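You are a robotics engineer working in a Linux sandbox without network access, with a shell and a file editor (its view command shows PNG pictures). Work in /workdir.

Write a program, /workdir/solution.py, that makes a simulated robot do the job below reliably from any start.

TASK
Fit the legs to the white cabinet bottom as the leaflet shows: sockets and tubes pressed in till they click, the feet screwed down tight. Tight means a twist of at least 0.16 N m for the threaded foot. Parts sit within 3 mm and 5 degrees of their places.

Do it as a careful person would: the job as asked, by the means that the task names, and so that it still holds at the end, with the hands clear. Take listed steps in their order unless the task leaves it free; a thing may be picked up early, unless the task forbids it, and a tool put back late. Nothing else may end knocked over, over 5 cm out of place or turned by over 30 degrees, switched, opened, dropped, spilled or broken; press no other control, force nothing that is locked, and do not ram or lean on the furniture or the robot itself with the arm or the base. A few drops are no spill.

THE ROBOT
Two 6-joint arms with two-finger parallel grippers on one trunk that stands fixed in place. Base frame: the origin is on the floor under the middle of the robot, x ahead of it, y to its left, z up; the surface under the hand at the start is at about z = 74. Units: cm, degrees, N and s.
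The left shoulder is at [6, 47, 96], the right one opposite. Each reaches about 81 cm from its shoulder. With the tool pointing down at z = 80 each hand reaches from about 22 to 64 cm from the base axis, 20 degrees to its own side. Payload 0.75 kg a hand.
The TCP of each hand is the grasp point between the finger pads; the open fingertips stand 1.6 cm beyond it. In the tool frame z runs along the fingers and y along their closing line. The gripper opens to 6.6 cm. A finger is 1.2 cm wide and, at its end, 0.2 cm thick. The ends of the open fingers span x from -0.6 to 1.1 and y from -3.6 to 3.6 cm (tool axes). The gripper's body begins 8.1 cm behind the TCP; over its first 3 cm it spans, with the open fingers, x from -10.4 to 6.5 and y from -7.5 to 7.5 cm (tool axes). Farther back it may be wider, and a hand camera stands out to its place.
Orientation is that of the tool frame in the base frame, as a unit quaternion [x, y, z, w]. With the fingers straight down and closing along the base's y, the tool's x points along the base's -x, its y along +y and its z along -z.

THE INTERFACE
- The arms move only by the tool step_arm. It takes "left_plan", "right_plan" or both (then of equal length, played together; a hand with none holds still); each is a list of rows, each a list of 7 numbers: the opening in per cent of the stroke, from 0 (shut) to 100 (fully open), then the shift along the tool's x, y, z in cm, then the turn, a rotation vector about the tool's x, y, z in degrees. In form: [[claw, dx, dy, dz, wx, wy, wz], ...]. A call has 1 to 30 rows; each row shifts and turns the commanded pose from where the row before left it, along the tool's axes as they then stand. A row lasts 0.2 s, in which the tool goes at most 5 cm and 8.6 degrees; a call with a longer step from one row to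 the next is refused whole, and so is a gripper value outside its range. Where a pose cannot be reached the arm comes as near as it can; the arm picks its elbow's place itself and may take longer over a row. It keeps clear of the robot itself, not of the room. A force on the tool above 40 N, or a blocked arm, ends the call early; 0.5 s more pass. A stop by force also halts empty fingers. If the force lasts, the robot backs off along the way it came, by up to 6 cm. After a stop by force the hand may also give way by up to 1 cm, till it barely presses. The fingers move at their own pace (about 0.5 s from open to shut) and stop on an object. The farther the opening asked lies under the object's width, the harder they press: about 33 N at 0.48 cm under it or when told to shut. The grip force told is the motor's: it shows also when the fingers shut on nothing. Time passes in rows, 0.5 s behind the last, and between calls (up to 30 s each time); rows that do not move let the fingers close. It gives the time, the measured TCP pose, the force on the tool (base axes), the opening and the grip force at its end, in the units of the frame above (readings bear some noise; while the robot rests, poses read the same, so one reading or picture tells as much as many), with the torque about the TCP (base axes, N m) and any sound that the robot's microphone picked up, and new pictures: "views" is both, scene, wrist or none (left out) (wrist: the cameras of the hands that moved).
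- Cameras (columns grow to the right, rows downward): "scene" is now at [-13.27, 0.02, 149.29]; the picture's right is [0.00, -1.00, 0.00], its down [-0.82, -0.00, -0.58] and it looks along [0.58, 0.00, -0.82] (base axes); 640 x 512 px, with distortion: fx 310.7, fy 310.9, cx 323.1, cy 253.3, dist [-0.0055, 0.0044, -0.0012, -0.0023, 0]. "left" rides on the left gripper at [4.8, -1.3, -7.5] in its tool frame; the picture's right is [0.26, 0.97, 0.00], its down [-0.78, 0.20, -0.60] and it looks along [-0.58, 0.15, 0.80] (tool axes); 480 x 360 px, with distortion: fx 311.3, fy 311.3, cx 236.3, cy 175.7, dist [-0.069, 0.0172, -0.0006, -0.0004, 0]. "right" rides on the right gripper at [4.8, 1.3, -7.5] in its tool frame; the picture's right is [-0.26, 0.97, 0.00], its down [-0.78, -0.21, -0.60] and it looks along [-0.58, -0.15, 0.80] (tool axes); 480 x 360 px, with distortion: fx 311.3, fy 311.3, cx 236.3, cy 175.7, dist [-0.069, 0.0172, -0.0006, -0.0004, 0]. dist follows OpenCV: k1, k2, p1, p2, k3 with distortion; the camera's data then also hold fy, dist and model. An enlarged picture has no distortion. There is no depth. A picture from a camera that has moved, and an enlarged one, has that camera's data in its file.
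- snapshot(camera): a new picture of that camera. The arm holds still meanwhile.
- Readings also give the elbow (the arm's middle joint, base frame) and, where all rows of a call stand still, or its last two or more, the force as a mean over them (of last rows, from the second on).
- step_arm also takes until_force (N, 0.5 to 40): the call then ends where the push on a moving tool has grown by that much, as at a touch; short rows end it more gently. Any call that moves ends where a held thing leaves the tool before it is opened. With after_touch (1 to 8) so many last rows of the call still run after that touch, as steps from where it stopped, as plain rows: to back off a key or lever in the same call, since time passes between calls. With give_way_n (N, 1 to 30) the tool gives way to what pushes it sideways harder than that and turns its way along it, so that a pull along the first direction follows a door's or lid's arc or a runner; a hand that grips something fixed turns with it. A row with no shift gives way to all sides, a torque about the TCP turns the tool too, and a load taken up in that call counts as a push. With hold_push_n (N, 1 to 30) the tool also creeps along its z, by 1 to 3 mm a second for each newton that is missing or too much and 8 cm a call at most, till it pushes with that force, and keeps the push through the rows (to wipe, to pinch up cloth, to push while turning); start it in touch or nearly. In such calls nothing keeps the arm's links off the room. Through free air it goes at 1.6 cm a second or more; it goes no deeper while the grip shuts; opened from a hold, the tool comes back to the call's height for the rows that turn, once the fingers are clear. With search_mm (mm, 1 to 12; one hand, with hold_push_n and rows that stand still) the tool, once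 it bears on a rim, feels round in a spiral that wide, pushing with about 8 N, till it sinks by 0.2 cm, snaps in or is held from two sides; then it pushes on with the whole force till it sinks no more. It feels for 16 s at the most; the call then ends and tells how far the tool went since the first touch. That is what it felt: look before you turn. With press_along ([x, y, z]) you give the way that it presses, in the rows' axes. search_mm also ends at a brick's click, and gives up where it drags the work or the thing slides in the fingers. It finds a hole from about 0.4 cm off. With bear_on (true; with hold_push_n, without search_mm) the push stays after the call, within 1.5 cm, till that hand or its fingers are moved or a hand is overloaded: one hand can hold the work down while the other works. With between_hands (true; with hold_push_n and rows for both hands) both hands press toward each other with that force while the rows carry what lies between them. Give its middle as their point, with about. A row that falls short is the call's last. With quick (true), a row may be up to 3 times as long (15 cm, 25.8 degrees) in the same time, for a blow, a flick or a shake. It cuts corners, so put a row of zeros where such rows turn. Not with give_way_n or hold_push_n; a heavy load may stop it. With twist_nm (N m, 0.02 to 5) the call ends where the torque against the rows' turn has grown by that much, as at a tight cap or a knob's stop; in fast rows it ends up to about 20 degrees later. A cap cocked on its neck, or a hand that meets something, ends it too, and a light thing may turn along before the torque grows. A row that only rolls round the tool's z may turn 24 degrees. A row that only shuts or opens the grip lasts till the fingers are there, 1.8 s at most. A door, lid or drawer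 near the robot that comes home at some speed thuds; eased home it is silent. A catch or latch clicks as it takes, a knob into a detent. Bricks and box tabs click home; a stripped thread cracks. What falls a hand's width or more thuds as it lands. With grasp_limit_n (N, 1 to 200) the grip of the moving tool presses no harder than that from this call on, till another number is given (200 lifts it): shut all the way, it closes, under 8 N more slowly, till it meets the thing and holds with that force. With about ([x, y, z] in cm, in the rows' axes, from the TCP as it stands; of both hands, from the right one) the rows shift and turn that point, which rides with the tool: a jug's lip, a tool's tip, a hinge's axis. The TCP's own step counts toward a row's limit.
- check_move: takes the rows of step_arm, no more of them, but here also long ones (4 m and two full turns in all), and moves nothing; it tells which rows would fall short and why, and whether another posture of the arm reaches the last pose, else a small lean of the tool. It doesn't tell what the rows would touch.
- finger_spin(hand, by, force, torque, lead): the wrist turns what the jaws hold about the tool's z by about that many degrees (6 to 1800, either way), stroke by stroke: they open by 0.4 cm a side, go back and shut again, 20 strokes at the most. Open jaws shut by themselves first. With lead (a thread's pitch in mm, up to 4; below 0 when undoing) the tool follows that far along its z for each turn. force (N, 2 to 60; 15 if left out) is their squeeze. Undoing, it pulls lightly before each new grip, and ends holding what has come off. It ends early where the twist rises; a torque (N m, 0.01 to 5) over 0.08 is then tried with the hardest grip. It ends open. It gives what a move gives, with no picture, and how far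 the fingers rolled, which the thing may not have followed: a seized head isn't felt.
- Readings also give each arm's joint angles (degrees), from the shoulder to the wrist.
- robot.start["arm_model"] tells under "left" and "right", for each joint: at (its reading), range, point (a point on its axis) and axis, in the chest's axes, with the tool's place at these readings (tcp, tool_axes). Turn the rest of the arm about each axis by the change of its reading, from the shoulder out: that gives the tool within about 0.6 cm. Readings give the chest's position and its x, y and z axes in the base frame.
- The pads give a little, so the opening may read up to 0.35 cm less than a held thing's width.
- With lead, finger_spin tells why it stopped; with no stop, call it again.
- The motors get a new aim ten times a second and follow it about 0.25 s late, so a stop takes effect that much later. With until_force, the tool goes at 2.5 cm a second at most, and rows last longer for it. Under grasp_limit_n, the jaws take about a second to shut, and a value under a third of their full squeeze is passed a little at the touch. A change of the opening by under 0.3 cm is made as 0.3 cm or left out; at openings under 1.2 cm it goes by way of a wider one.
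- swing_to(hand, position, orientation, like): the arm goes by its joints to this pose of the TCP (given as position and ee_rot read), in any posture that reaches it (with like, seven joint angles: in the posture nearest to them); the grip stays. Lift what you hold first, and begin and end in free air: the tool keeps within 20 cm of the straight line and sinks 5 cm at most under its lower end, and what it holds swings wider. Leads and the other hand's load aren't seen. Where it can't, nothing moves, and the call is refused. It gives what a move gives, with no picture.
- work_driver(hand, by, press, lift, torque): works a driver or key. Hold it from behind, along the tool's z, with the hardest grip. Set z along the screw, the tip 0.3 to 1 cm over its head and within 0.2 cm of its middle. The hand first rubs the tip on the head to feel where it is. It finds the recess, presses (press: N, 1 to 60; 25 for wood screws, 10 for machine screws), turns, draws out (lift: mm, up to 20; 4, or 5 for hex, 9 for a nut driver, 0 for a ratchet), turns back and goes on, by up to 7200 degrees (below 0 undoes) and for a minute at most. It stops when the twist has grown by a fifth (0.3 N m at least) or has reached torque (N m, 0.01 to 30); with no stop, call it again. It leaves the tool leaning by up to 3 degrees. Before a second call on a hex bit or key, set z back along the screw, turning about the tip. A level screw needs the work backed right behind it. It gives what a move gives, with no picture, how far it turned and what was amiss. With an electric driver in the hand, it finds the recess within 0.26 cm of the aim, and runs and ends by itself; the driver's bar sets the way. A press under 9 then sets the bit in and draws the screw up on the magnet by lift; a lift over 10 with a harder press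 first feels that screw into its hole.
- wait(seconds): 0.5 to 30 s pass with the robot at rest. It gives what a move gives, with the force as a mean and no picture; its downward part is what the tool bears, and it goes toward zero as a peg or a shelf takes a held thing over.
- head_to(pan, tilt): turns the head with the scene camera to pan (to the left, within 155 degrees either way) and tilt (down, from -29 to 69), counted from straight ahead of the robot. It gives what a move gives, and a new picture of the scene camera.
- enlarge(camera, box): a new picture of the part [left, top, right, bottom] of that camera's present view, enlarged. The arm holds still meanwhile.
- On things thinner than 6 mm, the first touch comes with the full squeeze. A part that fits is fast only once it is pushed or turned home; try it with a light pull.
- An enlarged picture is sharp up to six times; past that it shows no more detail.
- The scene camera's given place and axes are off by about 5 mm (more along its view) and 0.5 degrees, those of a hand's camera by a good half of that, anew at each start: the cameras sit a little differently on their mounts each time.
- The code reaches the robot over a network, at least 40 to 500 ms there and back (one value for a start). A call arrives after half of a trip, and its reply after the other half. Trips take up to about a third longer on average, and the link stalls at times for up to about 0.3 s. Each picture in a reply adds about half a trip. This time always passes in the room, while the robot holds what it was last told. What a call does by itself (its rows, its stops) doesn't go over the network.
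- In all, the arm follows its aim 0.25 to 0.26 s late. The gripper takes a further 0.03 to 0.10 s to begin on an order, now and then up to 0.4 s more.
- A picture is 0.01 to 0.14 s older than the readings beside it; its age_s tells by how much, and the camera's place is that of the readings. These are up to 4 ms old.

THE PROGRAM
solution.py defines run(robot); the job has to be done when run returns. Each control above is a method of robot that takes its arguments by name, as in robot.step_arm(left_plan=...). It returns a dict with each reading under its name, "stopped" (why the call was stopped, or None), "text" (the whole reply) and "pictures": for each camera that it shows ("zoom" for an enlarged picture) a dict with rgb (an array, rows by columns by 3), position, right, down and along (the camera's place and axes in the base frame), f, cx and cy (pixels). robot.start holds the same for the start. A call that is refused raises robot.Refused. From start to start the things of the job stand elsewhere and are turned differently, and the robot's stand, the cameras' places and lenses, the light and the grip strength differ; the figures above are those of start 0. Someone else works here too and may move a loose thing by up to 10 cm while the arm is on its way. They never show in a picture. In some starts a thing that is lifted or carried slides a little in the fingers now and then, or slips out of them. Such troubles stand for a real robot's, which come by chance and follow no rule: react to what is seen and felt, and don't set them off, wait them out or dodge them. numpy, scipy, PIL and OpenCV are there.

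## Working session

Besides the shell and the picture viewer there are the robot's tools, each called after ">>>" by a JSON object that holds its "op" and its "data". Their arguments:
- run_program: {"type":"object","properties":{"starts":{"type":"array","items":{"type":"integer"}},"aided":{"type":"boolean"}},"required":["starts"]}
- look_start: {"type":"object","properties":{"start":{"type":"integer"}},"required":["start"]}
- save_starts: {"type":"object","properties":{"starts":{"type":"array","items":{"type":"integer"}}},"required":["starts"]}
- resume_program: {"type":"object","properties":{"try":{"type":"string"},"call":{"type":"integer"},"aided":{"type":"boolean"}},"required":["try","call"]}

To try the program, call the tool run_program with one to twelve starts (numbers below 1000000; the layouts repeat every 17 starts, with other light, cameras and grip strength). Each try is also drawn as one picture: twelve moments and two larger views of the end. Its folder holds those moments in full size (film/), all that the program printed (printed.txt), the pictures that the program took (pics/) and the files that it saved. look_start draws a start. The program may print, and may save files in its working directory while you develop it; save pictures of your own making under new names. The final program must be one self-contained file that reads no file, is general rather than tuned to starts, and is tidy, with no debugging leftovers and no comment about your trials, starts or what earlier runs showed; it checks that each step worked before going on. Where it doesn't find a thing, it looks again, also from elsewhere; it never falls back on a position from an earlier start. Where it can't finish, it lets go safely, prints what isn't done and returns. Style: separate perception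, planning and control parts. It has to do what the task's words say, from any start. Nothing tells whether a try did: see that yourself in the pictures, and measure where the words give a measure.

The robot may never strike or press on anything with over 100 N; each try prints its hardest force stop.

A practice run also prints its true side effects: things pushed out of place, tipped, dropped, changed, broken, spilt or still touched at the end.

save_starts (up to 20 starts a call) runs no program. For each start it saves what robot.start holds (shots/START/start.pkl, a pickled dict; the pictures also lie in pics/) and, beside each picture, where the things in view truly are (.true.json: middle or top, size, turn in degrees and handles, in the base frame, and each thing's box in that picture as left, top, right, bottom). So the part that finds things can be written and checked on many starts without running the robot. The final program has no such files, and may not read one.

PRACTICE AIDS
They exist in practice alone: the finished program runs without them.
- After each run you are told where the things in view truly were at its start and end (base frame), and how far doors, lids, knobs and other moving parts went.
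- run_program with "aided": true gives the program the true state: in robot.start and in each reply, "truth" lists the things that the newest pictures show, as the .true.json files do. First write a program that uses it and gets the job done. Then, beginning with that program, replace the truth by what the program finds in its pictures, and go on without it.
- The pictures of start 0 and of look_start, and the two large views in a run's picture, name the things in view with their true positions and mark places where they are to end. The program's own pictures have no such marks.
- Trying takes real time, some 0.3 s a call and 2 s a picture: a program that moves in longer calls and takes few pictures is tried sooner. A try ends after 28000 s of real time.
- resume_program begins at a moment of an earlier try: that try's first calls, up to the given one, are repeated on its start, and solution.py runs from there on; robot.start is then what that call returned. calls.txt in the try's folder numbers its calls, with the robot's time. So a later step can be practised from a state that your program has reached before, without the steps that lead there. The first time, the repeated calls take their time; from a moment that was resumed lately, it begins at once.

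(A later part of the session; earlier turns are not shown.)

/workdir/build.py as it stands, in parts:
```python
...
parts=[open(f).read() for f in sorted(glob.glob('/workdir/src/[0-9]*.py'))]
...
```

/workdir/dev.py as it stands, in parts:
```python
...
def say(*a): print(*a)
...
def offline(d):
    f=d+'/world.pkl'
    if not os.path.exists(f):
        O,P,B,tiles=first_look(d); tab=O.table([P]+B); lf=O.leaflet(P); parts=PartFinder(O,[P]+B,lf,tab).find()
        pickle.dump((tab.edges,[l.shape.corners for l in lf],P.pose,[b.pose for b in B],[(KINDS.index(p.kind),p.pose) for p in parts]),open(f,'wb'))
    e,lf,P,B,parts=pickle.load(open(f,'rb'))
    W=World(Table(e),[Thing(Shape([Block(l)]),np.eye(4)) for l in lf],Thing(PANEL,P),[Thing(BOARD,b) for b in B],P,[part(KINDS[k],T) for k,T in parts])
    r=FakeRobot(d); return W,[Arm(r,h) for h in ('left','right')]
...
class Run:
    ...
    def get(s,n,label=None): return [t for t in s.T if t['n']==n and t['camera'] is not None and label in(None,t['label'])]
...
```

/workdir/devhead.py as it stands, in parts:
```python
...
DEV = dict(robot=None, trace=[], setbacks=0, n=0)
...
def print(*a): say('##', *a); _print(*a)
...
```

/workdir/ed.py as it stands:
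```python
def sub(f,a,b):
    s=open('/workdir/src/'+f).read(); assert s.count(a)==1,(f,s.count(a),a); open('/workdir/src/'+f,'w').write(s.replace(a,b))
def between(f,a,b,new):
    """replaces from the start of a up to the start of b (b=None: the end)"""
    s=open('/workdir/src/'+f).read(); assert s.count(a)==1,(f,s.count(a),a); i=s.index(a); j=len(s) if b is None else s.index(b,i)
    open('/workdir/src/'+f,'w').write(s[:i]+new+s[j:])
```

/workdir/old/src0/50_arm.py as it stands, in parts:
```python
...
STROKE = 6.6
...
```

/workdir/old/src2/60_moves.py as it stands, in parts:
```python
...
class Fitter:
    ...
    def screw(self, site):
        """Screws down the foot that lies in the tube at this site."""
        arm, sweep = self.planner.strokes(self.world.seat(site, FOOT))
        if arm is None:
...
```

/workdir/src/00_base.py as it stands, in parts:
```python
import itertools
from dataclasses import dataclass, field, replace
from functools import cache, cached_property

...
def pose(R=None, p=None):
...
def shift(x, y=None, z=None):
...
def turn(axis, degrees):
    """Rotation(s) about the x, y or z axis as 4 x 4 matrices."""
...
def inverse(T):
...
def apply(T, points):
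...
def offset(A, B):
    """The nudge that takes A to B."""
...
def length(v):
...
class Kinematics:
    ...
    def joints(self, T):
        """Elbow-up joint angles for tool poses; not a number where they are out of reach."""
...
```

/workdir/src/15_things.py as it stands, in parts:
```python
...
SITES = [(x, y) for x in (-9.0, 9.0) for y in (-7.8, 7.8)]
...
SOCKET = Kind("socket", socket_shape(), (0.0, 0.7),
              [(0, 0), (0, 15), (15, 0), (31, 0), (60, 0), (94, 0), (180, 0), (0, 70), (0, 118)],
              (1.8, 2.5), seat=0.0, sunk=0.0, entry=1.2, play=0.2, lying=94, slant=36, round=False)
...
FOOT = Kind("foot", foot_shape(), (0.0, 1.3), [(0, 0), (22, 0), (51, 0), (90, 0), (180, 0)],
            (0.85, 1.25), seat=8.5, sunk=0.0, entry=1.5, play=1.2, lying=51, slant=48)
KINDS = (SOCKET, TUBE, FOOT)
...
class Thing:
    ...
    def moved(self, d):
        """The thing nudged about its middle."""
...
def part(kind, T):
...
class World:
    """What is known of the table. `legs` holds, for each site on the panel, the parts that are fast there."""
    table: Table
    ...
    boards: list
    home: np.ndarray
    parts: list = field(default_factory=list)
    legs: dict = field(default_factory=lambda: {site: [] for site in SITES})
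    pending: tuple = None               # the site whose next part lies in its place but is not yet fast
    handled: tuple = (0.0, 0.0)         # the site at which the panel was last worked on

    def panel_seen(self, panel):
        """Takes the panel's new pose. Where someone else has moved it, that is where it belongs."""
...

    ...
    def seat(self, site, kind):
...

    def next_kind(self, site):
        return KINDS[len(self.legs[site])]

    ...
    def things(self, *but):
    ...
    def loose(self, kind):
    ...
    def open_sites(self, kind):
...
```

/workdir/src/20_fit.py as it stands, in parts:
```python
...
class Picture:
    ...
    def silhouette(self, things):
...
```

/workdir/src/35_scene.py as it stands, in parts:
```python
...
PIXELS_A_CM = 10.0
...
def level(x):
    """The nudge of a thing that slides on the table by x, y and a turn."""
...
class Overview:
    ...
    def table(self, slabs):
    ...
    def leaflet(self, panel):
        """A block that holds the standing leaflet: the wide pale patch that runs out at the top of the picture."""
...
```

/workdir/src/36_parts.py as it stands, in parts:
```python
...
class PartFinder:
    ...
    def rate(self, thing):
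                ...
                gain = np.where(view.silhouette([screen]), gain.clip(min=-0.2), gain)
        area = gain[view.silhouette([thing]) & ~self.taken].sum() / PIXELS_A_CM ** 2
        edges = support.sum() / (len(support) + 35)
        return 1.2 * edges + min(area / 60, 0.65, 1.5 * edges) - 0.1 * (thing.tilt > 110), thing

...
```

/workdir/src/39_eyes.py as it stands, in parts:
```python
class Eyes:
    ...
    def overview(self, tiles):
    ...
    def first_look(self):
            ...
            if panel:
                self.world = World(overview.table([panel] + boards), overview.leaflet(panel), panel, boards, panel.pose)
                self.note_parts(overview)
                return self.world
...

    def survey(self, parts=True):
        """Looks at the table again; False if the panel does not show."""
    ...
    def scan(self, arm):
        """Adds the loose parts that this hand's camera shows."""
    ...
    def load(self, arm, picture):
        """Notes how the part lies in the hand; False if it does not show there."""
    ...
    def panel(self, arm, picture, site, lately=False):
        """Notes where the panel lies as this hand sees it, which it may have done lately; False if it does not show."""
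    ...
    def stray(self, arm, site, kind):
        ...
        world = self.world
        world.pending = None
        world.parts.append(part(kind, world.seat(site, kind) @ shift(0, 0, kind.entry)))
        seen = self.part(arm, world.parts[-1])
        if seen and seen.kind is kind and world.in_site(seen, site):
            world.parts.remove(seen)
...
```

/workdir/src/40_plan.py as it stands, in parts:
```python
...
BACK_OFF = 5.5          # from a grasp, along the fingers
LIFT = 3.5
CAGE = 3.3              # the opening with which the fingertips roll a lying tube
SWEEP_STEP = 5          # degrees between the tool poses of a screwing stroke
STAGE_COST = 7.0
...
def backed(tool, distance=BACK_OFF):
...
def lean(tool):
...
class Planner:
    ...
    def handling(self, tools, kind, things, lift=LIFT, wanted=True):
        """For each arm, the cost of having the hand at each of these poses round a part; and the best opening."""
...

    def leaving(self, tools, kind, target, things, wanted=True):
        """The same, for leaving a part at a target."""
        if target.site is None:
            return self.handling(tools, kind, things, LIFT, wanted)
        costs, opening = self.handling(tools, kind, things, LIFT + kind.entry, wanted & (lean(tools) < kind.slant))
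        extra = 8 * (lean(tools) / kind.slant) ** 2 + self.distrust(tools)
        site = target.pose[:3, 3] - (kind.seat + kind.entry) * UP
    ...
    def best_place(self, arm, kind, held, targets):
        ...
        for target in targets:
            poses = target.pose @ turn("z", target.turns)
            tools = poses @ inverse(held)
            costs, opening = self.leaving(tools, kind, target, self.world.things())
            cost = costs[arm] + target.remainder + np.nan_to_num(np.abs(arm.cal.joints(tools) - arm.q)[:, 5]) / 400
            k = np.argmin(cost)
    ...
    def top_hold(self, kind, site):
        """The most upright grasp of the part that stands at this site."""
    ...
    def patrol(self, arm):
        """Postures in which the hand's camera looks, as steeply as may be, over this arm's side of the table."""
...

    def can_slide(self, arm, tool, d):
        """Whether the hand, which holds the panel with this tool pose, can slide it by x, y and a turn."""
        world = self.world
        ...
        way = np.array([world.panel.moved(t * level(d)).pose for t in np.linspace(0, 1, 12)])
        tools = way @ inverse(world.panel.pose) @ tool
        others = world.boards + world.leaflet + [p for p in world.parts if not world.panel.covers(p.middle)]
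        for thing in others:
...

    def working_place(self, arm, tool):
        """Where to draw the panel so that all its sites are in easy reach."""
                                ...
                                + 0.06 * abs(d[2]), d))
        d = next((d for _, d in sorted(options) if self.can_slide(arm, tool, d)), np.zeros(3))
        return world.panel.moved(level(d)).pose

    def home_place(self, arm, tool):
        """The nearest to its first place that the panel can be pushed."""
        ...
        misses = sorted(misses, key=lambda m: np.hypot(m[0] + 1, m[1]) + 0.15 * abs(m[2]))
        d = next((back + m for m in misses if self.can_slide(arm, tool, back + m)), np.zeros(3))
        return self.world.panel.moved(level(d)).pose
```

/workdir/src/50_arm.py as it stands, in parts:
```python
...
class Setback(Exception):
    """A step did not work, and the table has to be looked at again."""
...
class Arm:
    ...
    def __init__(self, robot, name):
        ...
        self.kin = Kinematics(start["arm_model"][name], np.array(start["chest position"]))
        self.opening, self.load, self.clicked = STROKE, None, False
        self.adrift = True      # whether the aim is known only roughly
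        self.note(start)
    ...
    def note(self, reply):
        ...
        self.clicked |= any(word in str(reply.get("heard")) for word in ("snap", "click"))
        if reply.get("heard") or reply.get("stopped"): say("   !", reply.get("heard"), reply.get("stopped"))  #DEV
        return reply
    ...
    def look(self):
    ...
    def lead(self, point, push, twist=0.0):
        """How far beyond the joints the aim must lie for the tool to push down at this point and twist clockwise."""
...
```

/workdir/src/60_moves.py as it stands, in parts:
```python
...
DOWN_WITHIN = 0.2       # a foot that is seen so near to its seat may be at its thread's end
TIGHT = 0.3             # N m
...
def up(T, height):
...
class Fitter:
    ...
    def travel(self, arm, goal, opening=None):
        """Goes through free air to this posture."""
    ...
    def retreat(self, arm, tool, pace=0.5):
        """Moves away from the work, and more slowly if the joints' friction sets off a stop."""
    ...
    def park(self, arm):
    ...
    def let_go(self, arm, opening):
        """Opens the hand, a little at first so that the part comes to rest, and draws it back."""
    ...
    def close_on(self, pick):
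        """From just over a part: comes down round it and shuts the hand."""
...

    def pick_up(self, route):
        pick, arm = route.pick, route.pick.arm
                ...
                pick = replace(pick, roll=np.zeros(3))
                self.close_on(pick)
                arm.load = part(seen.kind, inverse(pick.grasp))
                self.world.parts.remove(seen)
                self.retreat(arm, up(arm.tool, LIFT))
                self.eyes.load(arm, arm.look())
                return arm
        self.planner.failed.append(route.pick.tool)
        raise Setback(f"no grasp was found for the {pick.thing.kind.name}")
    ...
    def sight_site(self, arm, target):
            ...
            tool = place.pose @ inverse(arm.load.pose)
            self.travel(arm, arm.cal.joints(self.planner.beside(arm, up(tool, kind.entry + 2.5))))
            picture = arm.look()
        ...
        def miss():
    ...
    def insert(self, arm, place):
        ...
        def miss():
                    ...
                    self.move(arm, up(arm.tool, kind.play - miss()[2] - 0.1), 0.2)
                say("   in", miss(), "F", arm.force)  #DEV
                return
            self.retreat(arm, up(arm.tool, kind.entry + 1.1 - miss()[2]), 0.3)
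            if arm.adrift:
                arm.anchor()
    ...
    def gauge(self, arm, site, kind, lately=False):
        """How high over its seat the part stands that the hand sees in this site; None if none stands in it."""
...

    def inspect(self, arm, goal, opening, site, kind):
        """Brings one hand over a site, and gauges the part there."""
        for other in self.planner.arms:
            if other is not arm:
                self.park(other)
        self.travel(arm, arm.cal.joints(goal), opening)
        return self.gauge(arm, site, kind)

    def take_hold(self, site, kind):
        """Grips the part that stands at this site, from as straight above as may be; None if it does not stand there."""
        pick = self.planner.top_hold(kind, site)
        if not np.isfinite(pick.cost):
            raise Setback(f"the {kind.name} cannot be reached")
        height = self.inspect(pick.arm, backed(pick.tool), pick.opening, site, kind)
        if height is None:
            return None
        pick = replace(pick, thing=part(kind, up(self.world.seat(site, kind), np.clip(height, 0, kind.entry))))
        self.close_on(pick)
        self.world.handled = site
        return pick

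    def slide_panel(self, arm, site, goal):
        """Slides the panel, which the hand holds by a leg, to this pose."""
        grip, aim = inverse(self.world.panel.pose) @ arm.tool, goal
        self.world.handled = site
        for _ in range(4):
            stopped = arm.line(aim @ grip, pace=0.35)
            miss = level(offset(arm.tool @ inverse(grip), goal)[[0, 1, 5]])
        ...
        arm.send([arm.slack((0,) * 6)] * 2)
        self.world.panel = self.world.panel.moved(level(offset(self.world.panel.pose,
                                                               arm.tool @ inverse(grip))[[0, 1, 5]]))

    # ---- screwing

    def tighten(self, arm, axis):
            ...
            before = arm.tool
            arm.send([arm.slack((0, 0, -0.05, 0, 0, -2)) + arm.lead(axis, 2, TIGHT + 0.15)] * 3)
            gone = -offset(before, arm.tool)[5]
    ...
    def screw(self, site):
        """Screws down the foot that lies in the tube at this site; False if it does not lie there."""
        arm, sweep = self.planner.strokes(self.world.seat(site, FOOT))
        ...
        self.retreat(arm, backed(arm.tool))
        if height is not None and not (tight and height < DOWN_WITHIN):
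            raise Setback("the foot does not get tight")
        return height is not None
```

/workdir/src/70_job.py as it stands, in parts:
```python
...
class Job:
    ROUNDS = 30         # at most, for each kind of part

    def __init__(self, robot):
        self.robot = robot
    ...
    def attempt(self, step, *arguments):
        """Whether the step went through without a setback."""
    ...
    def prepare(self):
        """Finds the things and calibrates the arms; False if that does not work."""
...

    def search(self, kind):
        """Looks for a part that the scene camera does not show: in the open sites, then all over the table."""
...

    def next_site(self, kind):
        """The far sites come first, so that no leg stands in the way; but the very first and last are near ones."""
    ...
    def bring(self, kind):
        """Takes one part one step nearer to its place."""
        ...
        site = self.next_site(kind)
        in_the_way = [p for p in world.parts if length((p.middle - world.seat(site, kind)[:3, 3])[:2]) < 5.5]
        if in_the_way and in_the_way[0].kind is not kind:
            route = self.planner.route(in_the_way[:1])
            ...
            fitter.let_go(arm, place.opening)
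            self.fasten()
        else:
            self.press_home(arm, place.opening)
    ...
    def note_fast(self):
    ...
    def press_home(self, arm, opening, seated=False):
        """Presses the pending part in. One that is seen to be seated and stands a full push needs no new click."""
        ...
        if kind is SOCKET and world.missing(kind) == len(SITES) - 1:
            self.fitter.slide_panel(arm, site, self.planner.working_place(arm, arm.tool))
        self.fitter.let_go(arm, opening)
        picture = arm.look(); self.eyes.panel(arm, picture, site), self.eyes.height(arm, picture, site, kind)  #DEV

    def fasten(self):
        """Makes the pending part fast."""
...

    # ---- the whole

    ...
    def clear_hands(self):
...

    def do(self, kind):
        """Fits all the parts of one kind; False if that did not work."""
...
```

```bash
cd /workdir && cp -r src old/src4 && python3 - <<'E'
from ed import *
# --- scene: no part where another already explains the picture
sub('36_parts.py','''        area = gain[view.silhouette([thing]) & ~self.taken].sum() / PIXELS_A_CM ** 2
''','''        covered = view.silhouette([thing])
        if (covered & ~self.taken).sum() < 0.25 * covered.sum():
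            return 0.0, thing
        area = gain[covered & ~self.taken].sum() / PIXELS_A_CM ** 2
''')
# --- world
sub('15_things.py','''    handled: tuple = (0.0, 0.0)         # the site at which the panel was last worked on
''','''    handled: tuple = (0.0, 0.0)         # the site at which the panel was last worked on
    bench: np.ndarray = None            # where the panel was slid to for the work
''')
sub('15_things.py','''    def next_kind(self, site):''','''    def sites_near(self, thing, within):
        return [site for site in SITES if length((thing.middle - apply(self.panel.pose, (*site, 0)))[:2]) < within]

    def near(self, site, within):
        """The loose parts that lie so near to this site."""
        return [p for p in self.parts if site in self.sites_near(p, within)]

    def next_kind(self, site):''')
sub('39_eyes.py','''        world.pending = None
        world.parts.append(part(kind, world.seat(site, kind) @ shift(0, 0, kind.entry)))
''','''        world.pending = None
        world.parts = [p for p in world.parts if p not in world.near(site, 1.5)]
        world.parts.append(part(kind, world.seat(site, kind) @ shift(0, 0, kind.entry)))
''')
# --- planner
sub('40_plan.py','''    def leaving(self, tools, kind, target, things, wanted=True):
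        """The same, for leaving a part at a target."""
        if target.site is None:
            return self.handling(tools, kind, things, LIFT, wanted)
        costs, opening = self.handling(tools, kind, things, LIFT + kind.entry, wanted & (lean(tools) < kind.slant))
''','''    def leaving(self, tools, kind, target, things, wanted=True, lift=LIFT):
        """The same, for leaving a part at a target."""
        if target.site is None:
            return self.handling(tools, kind, things, lift, wanted)
        costs, opening = self.handling(tools, kind, things, lift + kind.entry, wanted & (lean(tools) < kind.slant))
''')
sub('40_plan.py','''            poses = target.pose @ turn("z", target.turns)
            tools = poses @ inverse(held)
            costs, opening = self.leaving(tools, kind, target, self.world.things())
''','''            poses = target.pose @ turn("z", np.arange(0, 360, 5) if len(target.turns) > 2 else target.turns)
            tools = poses @ inverse(held)
            costs, opening = self.leaving(tools, kind, target, self.world.things(), lift=HOVER)
''')
sub('40_plan.py','''LIFT = 3.5
''','''LIFT = 3.5
HOVER = 2.5             # over a site, while the camera looks at it
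''')
# --- arm
sub('50_arm.py','''        self.opening, self.load, self.clicked = STROKE, None, False
''','''        self.opening, self.load = STROKE, None
        self.clicked = self.popped = False      # what has been heard
''')
sub('50_arm.py','''        if reply.get("heard") or''','''        self.popped |= "pop" in str(reply.get("heard"))
        if reply.get("heard") or''')
# --- moves
sub('60_moves.py','''up(tool, kind.entry + 2.5))))''','''up(tool, kind.entry + HOVER))))''')
sub('60_moves.py','''                self.close_on(pick)
                arm.load = part(seen.kind, inverse(pick.grasp))
                self.world.parts.remove(seen)
                self.retreat(arm, up(arm.tool, LIFT))
                self.eyes.load(arm, arm.look())
                return arm
''','''                self.close_on(pick)
                self.lift(pick)
                return arm
''')
sub('60_moves.py','''    def pick_up(self, route):''','''    def lift(self, pick):
        """Lifts the gripped part; but sets it back if it stood in a site and the panel comes along."""
        arm, start = pick.arm, pick.arm.tool
        arm.load = part(pick.thing.kind, inverse(pick.grasp))
        self.world.parts.remove(pick.thing)
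        for site in self.world.sites_near(pick.thing, 2.5):
            self.retreat(arm, up(start, 1.2), 0.2)
            if not self.eyes.panel(arm, arm.look(), site, lately=True):
                self.planner.failed.append(start)
                self.retreat(arm, start, 0.2)
                self.let_go(arm, pick.opening)
                raise Setback(f"the {pick.thing.kind.name} does not come free of the panel")
        self.retreat(arm, up(start, LIFT))
        self.eyes.load(arm, arm.look())

    def pick_up(self, route):''')
sub('60_moves.py','''                say("   in", miss(), "F", arm.force)  #DEV
                return
''','''                say("   in", miss(), "F", arm.force)  #DEV
                if self.eyes.panel(arm, arm.look(), site, lately=True) and length(miss()[:2]) < 0.6:
                    return
''')
between('60_moves.py','    def inspect(self','    def slide_panel','''    def inspect(self, arm, goal, opening, site, kind):
        """Brings one hand over a site, and gauges the part there."""
        for other in self.planner.arms:
            if other is not arm:
                self.park(other)
        self.travel(arm, arm.cal.joints(goal), opening)
        return self.gauge(arm, site, kind)

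    def look_into(self, site, kind):
        """The most upright grasp of the part that stands in this site, with the hand over it; None if none does."""
        pick = self.planner.top_hold(kind, site)
        if not np.isfinite(pick.cost):
            raise Setback(f"the {kind.name}'s place cannot be reached")
        height = self.inspect(pick.arm, backed(pick.tool), pick.opening, site, kind)
        if height is None:
            return None
        return replace(pick, thing=part(kind, up(self.world.seat(site, kind), np.clip(height, 0, kind.entry))))

    def take_hold(self, site, kind):
        pick = self.look_into(site, kind)
        if pick is None:
            raise Setback(f"the {kind.name} is not in its place")
        self.close_on(pick)
        self.world.handled = site
        return pick

''')
sub('60_moves.py','''        self.world.panel = self.world.panel.moved(level(offset(self.world.panel.pose,
                                                               arm.tool @ inverse(grip))[[0, 1, 5]]))
''','''        self.world.panel = self.world.panel.moved(level(offset(self.world.panel.pose,
                                                               arm.tool @ inverse(grip))[[0, 1, 5]]))
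        self.world.bench = self.world.panel.pose
''')
sub('60_moves.py','arm.lead(axis, 2, TIGHT + 0.15)','arm.lead(axis, 6, TIGHT + 0.15)')
sub('60_moves.py','''        """Screws down the foot that lies in the tube at this site; False if it does not lie there."""''','''        """Screws down the foot that lies in the tube at this site."""''')
sub('60_moves.py','''        if height is not None and not (tight and height < DOWN_WITHIN):
            raise Setback("the foot does not get tight")
        return height is not None
''','''        if height is None:
            raise Setback("the foot is not in its place")
        if not (tight and height < DOWN_WITHIN):
            raise Setback("the foot does not get tight")
''')
# --- job
between('70_job.py','    def search(self','    def next_site','''    def stands_in(self, site, kind):
        """Whether a closer look shows such a part in this open site; it is then the pending one."""
        if self.fitter.look_into(site, kind):
            self.world.pending = site
        return self.world.pending is not None

    def search(self, kind):
        """Looks for a part that the scene camera does not show: in the open sites, then all over the table."""
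        world = self.world
        if any(self.stands_in(site, kind) or world.loose(kind) for site in world.open_sites(kind)):
            return
        self.eyes.doubted.clear()
        for arm in self.arms:
            self.clear_hands()
            for q in self.planner.patrol(arm):
                self.fitter.travel(arm, q, STROKE)
                self.eyes.scan(arm)
                if world.loose(kind):
                    self.clear_hands()
                    return self.bring(kind)
        raise Setback(f"no loose {kind.name} is seen")

''')
sub('70_job.py','''        in_the_way = [p for p in world.parts if length((p.middle - world.seat(site, kind)[:3, 3])[:2]) < 5.5]
''','''        if any(p.kind is kind and p.tilt < 10 for p in world.near(site, 1.5)):
            if self.stands_in(site, kind) or not world.loose(kind):
                return
            self.clear_hands()
        in_the_way = world.near(site, 5.5)
''')
sub('70_job.py','''            self.fasten()
''','''            self.fasten(kind)
''')
sub('70_job.py','''            self.fitter.slide_panel(arm, site, self.planner.working_place(arm, arm.tool))
''','''            self.fitter.slide_panel(arm, site, self.planner.working_place(arm))
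''')
sub('40_plan.py','''    def working_place(self, arm, tool):''','''    def working_place(self, arm):''')
sub('40_plan.py','''    def home_place(self, arm, tool):''','''    def home_place(self, arm):''')
sub('40_plan.py','''    def can_slide(self, arm, tool, d):
        """Whether the hand, which holds the panel with this tool pose, can slide it by x, y and a turn."""''','''    def can_slide(self, arm, d):
        """Whether the hand that holds the panel can slide it by x, y and a turn."""''')
sub('40_plan.py','''inverse(world.panel.pose) @ tool
''','''inverse(world.panel.pose) @ arm.tool
''')
sub('40_plan.py','self.can_slide(arm, tool, d)','self.can_slide(arm, d)')
sub('40_plan.py','self.can_slide(arm, tool, back + m)','self.can_slide(arm, back + m)')
between('70_job.py','    def fasten(self)','    # ---- the whole','''    def fasten(self, kind):
        """Makes the pending part fast."""
        site = self.world.pending
        if kind is FOOT:
            self.fitter.screw(site)
            self.note_fast()
        else:
            pick = self.fitter.take_hold(site, kind)
            height = pick.thing.pose[2, 3] - self.world.seat(site, kind)[2, 3]
            self.press_home(pick.arm, pick.opening, seated=height < 0.1)

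    def review(self):
        """After something was heard to come off: strikes out the parts that are no longer in their places."""
        self.world.pending = None
        for site, kinds in self.world.legs.items():
            while kinds and not self.fitter.look_into(site, kinds[-1]):
                print(f"a {kinds.pop().name} has come off")
        for arm in self.arms:
            arm.popped = False

    def shift_panel(self, place):
        """Slides the panel to where `place` tells, by the leg without a foot that is easiest to hold."""
        tops = [(kinds[-1], site) for site, kinds in self.world.legs.items() if kinds and FOOT not in kinds]
        kind, site = min(tops, key=lambda top: self.planner.top_hold(*top).cost)
        pick = self.fitter.take_hold(site, kind)
        self.fitter.slide_panel(pick.arm, site, place(pick.arm))
        self.fitter.let_go(pick.arm, pick.opening)

''')
between('70_job.py','    def do(self, kind)',None,'''    def choices(self):
        """The steps that may come next, in order of preference: each with its arguments and how often to try it."""
        world = self.world
        kind = next((kind for kind in KINDS if world.missing(kind)), None)
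        if any(arm.popped for arm in self.arms):
            yield (self.review,), 4
        if world.pending:
            yield (self.fasten, world.next_kind(world.pending)), 12
        elif kind:
            last = kind is FOOT and world.missing(kind) == 1
            goal, place = (world.home, self.planner.home_place) if last else (world.bench, self.planner.working_place)
            if world.missing(SOCKET) < len(SITES) and length(world.panel.middle - goal[:3, 3]) > 3:
                yield (self.shift_panel, place), 3
            yield ((self.bring, kind), 30) if world.loose(kind) else ((self.search, kind), 5)

    def work(self):
        """Takes step after step, with a new look at the table after each, till nothing is left to try."""
        tried = Counter()
        while step := next((step for step, most in self.choices() if tried[step] < most), None):
            tried[step] += 1
            self.attempt(*step)
            self.clear_hands()
            self.eyes.survey()


def run(robot):
    job = Job(robot)
    if not job.prepare():
        print("not done: no part is fitted, since the cabinet bottom could not be made out")
        return
    job.work()
    missing = [f"{job.world.missing(kind)} x {kind.name}" for kind in KINDS if job.world.missing(kind)]
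    print("not done: " + ", ".join(missing) if missing else "all four legs are fitted")
''')
sub('70_job.py','''    ROUNDS = 30         # at most, for each kind of part

''','''    """Decides what is to be done next, and keeps count of what is done."""

''')
sub('00_base.py','import itertools\n','import itertools\nfrom collections import Counter\n')
sub('15_things.py','''    home: np.ndarray
    parts''','''    home: np.ndarray                    # where the panel belongs
    bench: np.ndarray                   # where it was slid to for the work
    parts''')
sub('15_things.py','''    bench: np.ndarray = None            # where the panel was slid to for the work
''','')
sub('39_eyes.py','''                self.world = World(overview.table([panel] + boards), overview.leaflet(panel), panel, boards, panel.pose)
''','''                table, leaflet = overview.table([panel] + boards), overview.leaflet(panel)
                self.world = World(table, leaflet, panel, boards, home=panel.pose, bench=panel.pose)
''')
E
sed -i 's/\[Thing(BOARD,b) for b in B\],P,\[/[Thing(BOARD,b) for b in B],P,P,[/' dev.py; cat t2.py | head -50; python3 build.py dev 10; python3 -c "import solution"
```

```text
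from dev import *
for d in [RUNS[int(a)] for a in sys.argv[1:]]:
    W,arms=offline(d); PL=Planner(W,arms); t0=time.time(); out=[]
    W.parts=[p for k in KINDS for p in W.loose(k)[:4]]
    for kind in KINDS:
        for n in range(4):
            sites=sorted(W.open_sites(kind),key=lambda s:-PL.reach(W.panel.pose,s).min())
            cands=W.loose(kind)
            if kind is SOCKET and n==0: sites=sorted(sites,key=lambda s:PL.reach(W.panel.pose,s)[0])
            site=sites[0]; s=''
            for hop in range(4):
                R=PL.route(cands,site); pk=R.pick
                if not np.isfinite(pk.cost):
                    s+='FAIL'+str([(c.middle.round(1).tolist(),int(c.tilt)) for c in cands])+str(PL.reach(W.panel.pose,site).round()); W.legs[site].append(kind); W.parts.remove(cands[0]); break
                pk.arm.q=pk.arm.cal.joints(pk.tool)
                if pk.roll.any(): s+=f'R{length(pk.roll):.1f}'+('!' if PL.straddle(pk.arm,pk.thing) is None else '')
                W.parts.remove(pk.thing)
                pl=PL.best_place(pk.arm,kind,inverse(pk.grasp),R.targets); T=pl.pose
                s+=f"{pk.arm.name[0]}{pk.cost:.0f}({lean(pk.tool):.0f}>{lean(T@pk.grasp):.0f}{'n' if pk.opening<openings(kind)[0] else ''})"
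                if pl.target.site:
                    W.legs[site].append(kind)
                    if kind is SOCKET and n==0:
                        P0=W.panel.pose; W.panel=Thing(PANEL,PL.working_place(pk.arm,T@pk.grasp)); s+=f" drag{offset(P0,W.panel.pose)[[0,1,5]].round()} {[int(PL.reach(W.panel.pose,s).min()) for s in SITES]}"
                    if kind is FOOT:
                        a,sw=PL.strokes(W.seat(site,FOOT)); s+=f"[{5*len(sw)},{lean(sw[0]):.0f}]"
                    break
                W.parts.append(part(kind,T)); cands=W.parts[-1:]; s+='L' if cands[0].tilt>5 else 'U'
            else: s+='LOOP'; W.legs[site].append(kind); W.parts.remove(cands[0])
            out.append(s)
    print(d[-2:],round(time.time()-t0),' '.join(out),flush=True)
```

```bash
cd /workdir && python3 - <<'E'
from ed import *
between('60_moves.py','    def lift(self, pick)','    def pick_up(self, route)','''    def lift(self, pick):
        """Lifts the gripped part; but sets it back if it stood in a site and the panel comes along."""
        arm, start = pick.arm, pick.arm.tool
        arm.load = part(pick.thing.kind, inverse(pick.grasp))
        self.world.parts.remove(pick.thing)
        self.retreat(arm, up(start, LIFT))
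        picture = arm.look()
        self.eyes.load(arm, picture)
        if not all(self.eyes.panel(arm, picture, site, lately=True) for site in self.world.sites_near(pick.thing, 2.5)):
            self.planner.failed.append(start)
            self.retreat(arm, start, 0.2)
            self.let_go(arm, pick.opening)
            raise Setback(f"the {pick.thing.kind.name} does not come free of the panel")

''')
E
sed -i 's/W.panel=Thing(PANEL,PL.working_place(pk.arm,T@pk.grasp))/pk.arm.q=pk.arm.cal.joints(T@pk.grasp); W.panel=Thing(PANEL,PL.working_place(pk.arm))/' t2.py
python3 build.py dev 10; python3 -c "import solution"; (python3 t2.py 17 18 19 20 21 22 23 24 25 > o1.txt 2>&1 &  python3 t2.py 26 27 28 29 30 31 32 33 > o2.txt 2>&1; wait); cat o1.txt o2.txt | cut -c1-330
```

```text
34 4 l0(1>0) drag[-10.   0.   0.] [56, 46, 57, 47] l0(15>0) l7(10>10)Ur0(0>0) l3(16>20) l0(9>10) r0(0>0) l0(0>0) r24(3>2)Lr12(32>60)Ur0(0>0) r8(2>0)Ul1(10>10)[310,0] r0(2>0)[310,0] r4(7>10)[310,0] r2(2>0)[310,0]
35 8 l0(0>0) drag[-9.  0.  8.] [52, 39, 56, 49] l0(0>0) l7(0>0)Ur0(0>0) l8(50>30) R1.2l17(32>60n)Ul0(0>0) R0.8r22(36>60n)Ur0(0>0) r22(15>2)Ll11(32>60)Ul0(0>0) l26(15>14)Lr14(32>60)Ur0(0>0) r2(18>20)[305,0] r2(42>10)[310,0] r2(2>0)[310,0] r2(2>0)[310,0]
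36 6 l0(0>0) drag[-10.   4.   0.] [60, 50, 49, 36] l1(9>10) l0(1>0) l1(23>10) l0(9>10) r0(10>10) l24(13>13)Ll12(47>45) r28(22>13n)Ll12(32>60)Ul0(0>0) r6(29>30)[115,8] r1(8>10)[305,0] r11(3>0)Ul2(10>10)[310,0] r15(27>45)Ul2(10>10)[310,0]
37 5 l0(32>0) drag[-6.  0.  0.] [46, 43, 57, 54] l6(21>20) l1(31>0) l8(30>30)Ur0(0>0) r0(0>0) l0(0>0) R1.7l24(36>60n)Ul0(10>10) R1.2r28(3>2n)Lr13(32>60)Ul0(0>0) r1(10>10)[310,0] r8(26>30)[310,0] r2(4>0)[310,0] r10(12>45)[310,0]
38 4 l0(0>0) drag[-9.  0.  0.] [52, 40, 57, 48] l0(0>0) r2(30>10) l8(29>30) l11(57>30) r16(32>60n)Ur0(0>0) R1.8l18(28>60n)Ul0(10>10) R1.0r26(3>2n)Lr12(32>60)Ur0(0>0) r3(34>20)[305,0] r2(46>10)[310,0] r2(2>0)[310,0] r9(18>30)[310,0]
39 4 l1(32>0) drag[-10.   0.   0.] [60, 49, 62, 50] l2(23>10) l9(23>10)Ur1(10>10) l9(15>30)Ur0(0>0) l2(20>20) r1(10>10) l16(33>60)Ul0(0>0) R0.5r26(35>60n)Ur0(0>0) r10(18>20)Ul2(20>20)[110,16] r1(8>10)[140,16] r3(33>20)[305,0] r2(2>0)[310,0]
40 5 l2(26>10) drag[-6. -3.  8.] [66, 58, 53, 43] l16(23>45)Ur6(20>20) l14(47>45)Ur1(0>0) l18(45>45)Ur0(0>0) r4(29>30) l9(20>20)Ur2(10>10) r24(15>2n)Lr12(47>45) R1.2l26(2>2n)Lr12(47>45) r4(28>30)[55,25] r3(8>10)[185,8] r2(2>0)[300,0] r2(2>0)[305,0]
41 5 l0(0>0) drag[-8. -2.  8.] [48, 35, 58, 48] l1(10>10) l7(24>10)Ur0(0>0) l7(23>10)Ur0(0>0) l1(10>10) R1.0r17(33>60)Ur0(0>0) R1.0r23(35>60n)Ur0(0>0) R0.5l25(36>60n)Ur0(0>0) r1(8>10)[180,8] r2(3>0)[310,0] r5(24>30)[310,0] r10(17>45)[310,0]
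42 5 l0(0>0) drag[-10.   0.   0.] [53, 44, 53, 44] l7(30>30) l0(0>0) l1(24>10) r0(0>0) r19(36>60n)Ul0(0>0) R1.5l21(32>60)Ur0(0>0) l23(1>5)Ll12(47>45) r0(2>0)[310,0] r5(9>30)[300,0] r2(4>0)[310,0] r10(20>45)[305,0]
43 6 l0(0>0) drag[-10.   4.   0.] [49, 39, 57, 48] l0(1>0) l7(10>10)Ur0(0>0) l6(41>20) l0(0>0) r0(1>0) r23(15>5n)Ll11(32>60)Ul0(0>0) R1.5l34(27>31)Lr13(47>45) r2(29>20)[310,0] r2(42>10)[310,0] r3(31>20)[310,0] r5(34>20)[310,0]
44 9 l0(0>0) drag[-8. -2. -8.] [52, 46, 65, 57] l8(30>30) l0(0>0) l1(23>10) r23(3>10)Lr14(48>45) R1.2l27(3>2n)Lr13(32>60)Ul0(10>10) l30(31>28n)Lr12(32>60)Ur0(0>0) r42(27>31n)Ll12(32>60)Ul0(0>0) r6(27>30)[80,25] r8(8>10)Ul1(10>10)[310,0] r2(2>0)[310,0] r7(25>30)[310,0]
45 7 l0(1>0) drag[-10.   0.   0.] [54, 44, 53, 43] r3(41>10) l1(31>0) l2(37>10) l4(30>30) l0(0>0) R2.0r27(2>2)Ll14(32>60)Ul0(10>10) R1.5r29(2>2n)Lr14(32>60)Ul0(0>0) r1(3>0)[310,0] r8(28>30)[300,0] r9(8>45)[310,0] r20(9>60)Ul0(0>0)[305,0]
46 6 l1(5>10) drag[-9.  0.  0.] [50, 38, 62, 53] l3(17>20) l7(23>10)Ur0(0>0) l11(38>45)Ur0(0>0) l2(20>20) R2.0r15(33>60)Ur0(0>0) r17(36>60)Ur0(0>0) R0.5l31(15>2n)Ll13(32>60)Ur0(0>0) r2(18>20)[100,16] r2(2>0)[305,0] r9(21>45)[310,0] r14(25>10)Lr3(31>20)[310,0]
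47 2 l0(0>0) drag[-8. -2.  8.] [60, 52, 46, 36] l1(8>10) l0(0>0) l1(31>0) l0(9>10) r0(0>0) r7(0>0)Ul0(0>0) l16(32>60)Ul0(0>0) r2(3>20)[115,8] r0(2>0)[305,0] r11(3>0)Ul1(0>0)[300,0] r9(28>30)[305,0]
48 4 l0(0>0) drag[0. 0. 0.] [58, 46, 63, 52] l3(11>20) l8(16>20)Ur0(0>0) l8(22>30) r9(45>45) l18(36>60n)Ur0(10>10) r18(36>60n)Ur1(10>10) R1.5l28(3>5n)Ll13(47>45) r9(5>45)[80,16] r1(8>10)[310,0] r1(11>10)[310,0] r2(42>10)[310,0]
49 7 l1(10>10) drag[-10.   0.   0.] [51, 39, 62, 53] l5(17>20) l8(22>20)Ur0(0>0) r26(34>60)Ur0(0>0) r2(19>20) r23(15>13)Ll11(32>60)Ul0(0>0) R1.0l29(15>10)Ll15(47>45)Ur0(0>0) l37(30>28n)Lr13(47>45) r2(4>20)[85,16] r0(2>0)[310,0] r2(2>0)[310,0] r3(25>20)[310,0]
50 3 l0(0>0) drag[-13.   0.   0.] [53, 59, 40, 50] l4(20>20) l5(22>20) l9(14>45)Ul0(0>0) r0(10>10) l0(0>0) R1.7l17(32>60)Ul0(0>0) R1.2r33(23>18n)Lr15(32>60)Ul0(0>0) r1(8>10)[135,8] r9(12>45)[310,0] r2(3>0)[310,0] r6(22>20)[310,0]
```

```bash
cd /workdir && python3 build.py dev 10 && python3 -c "import solution; print('ok')" && grep -n "def lift" -A 14 src/60_moves.py
```

```text
ok
103:    def lift(self, pick):
104-        """Lifts the gripped part; but sets it back if it stood in a site and the panel comes along."""
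105-        arm, start = pick.arm, pick.arm.tool
106-        arm.load = part(pick.thing.kind, inverse(pick.grasp))
107-        self.world.parts.remove(pick.thing)
108-        self.retreat(arm, up(start, LIFT))
109-        picture = arm.look()
110-        self.eyes.load(arm, picture)
111-        if not all(self.eyes.panel(arm, picture, site, lately=True) for site in self.world.sites_near(pick.thing, 2.5)):
112-            self.planner.failed.append(start)
113-            self.retreat(arm, start, 0.2)
114-            self.let_go(arm, pick.opening)
115-            raise Setback(f"the {pick.thing.kind.name} does not come free of the panel")
116-
117-    def pick_up(self, route):
```

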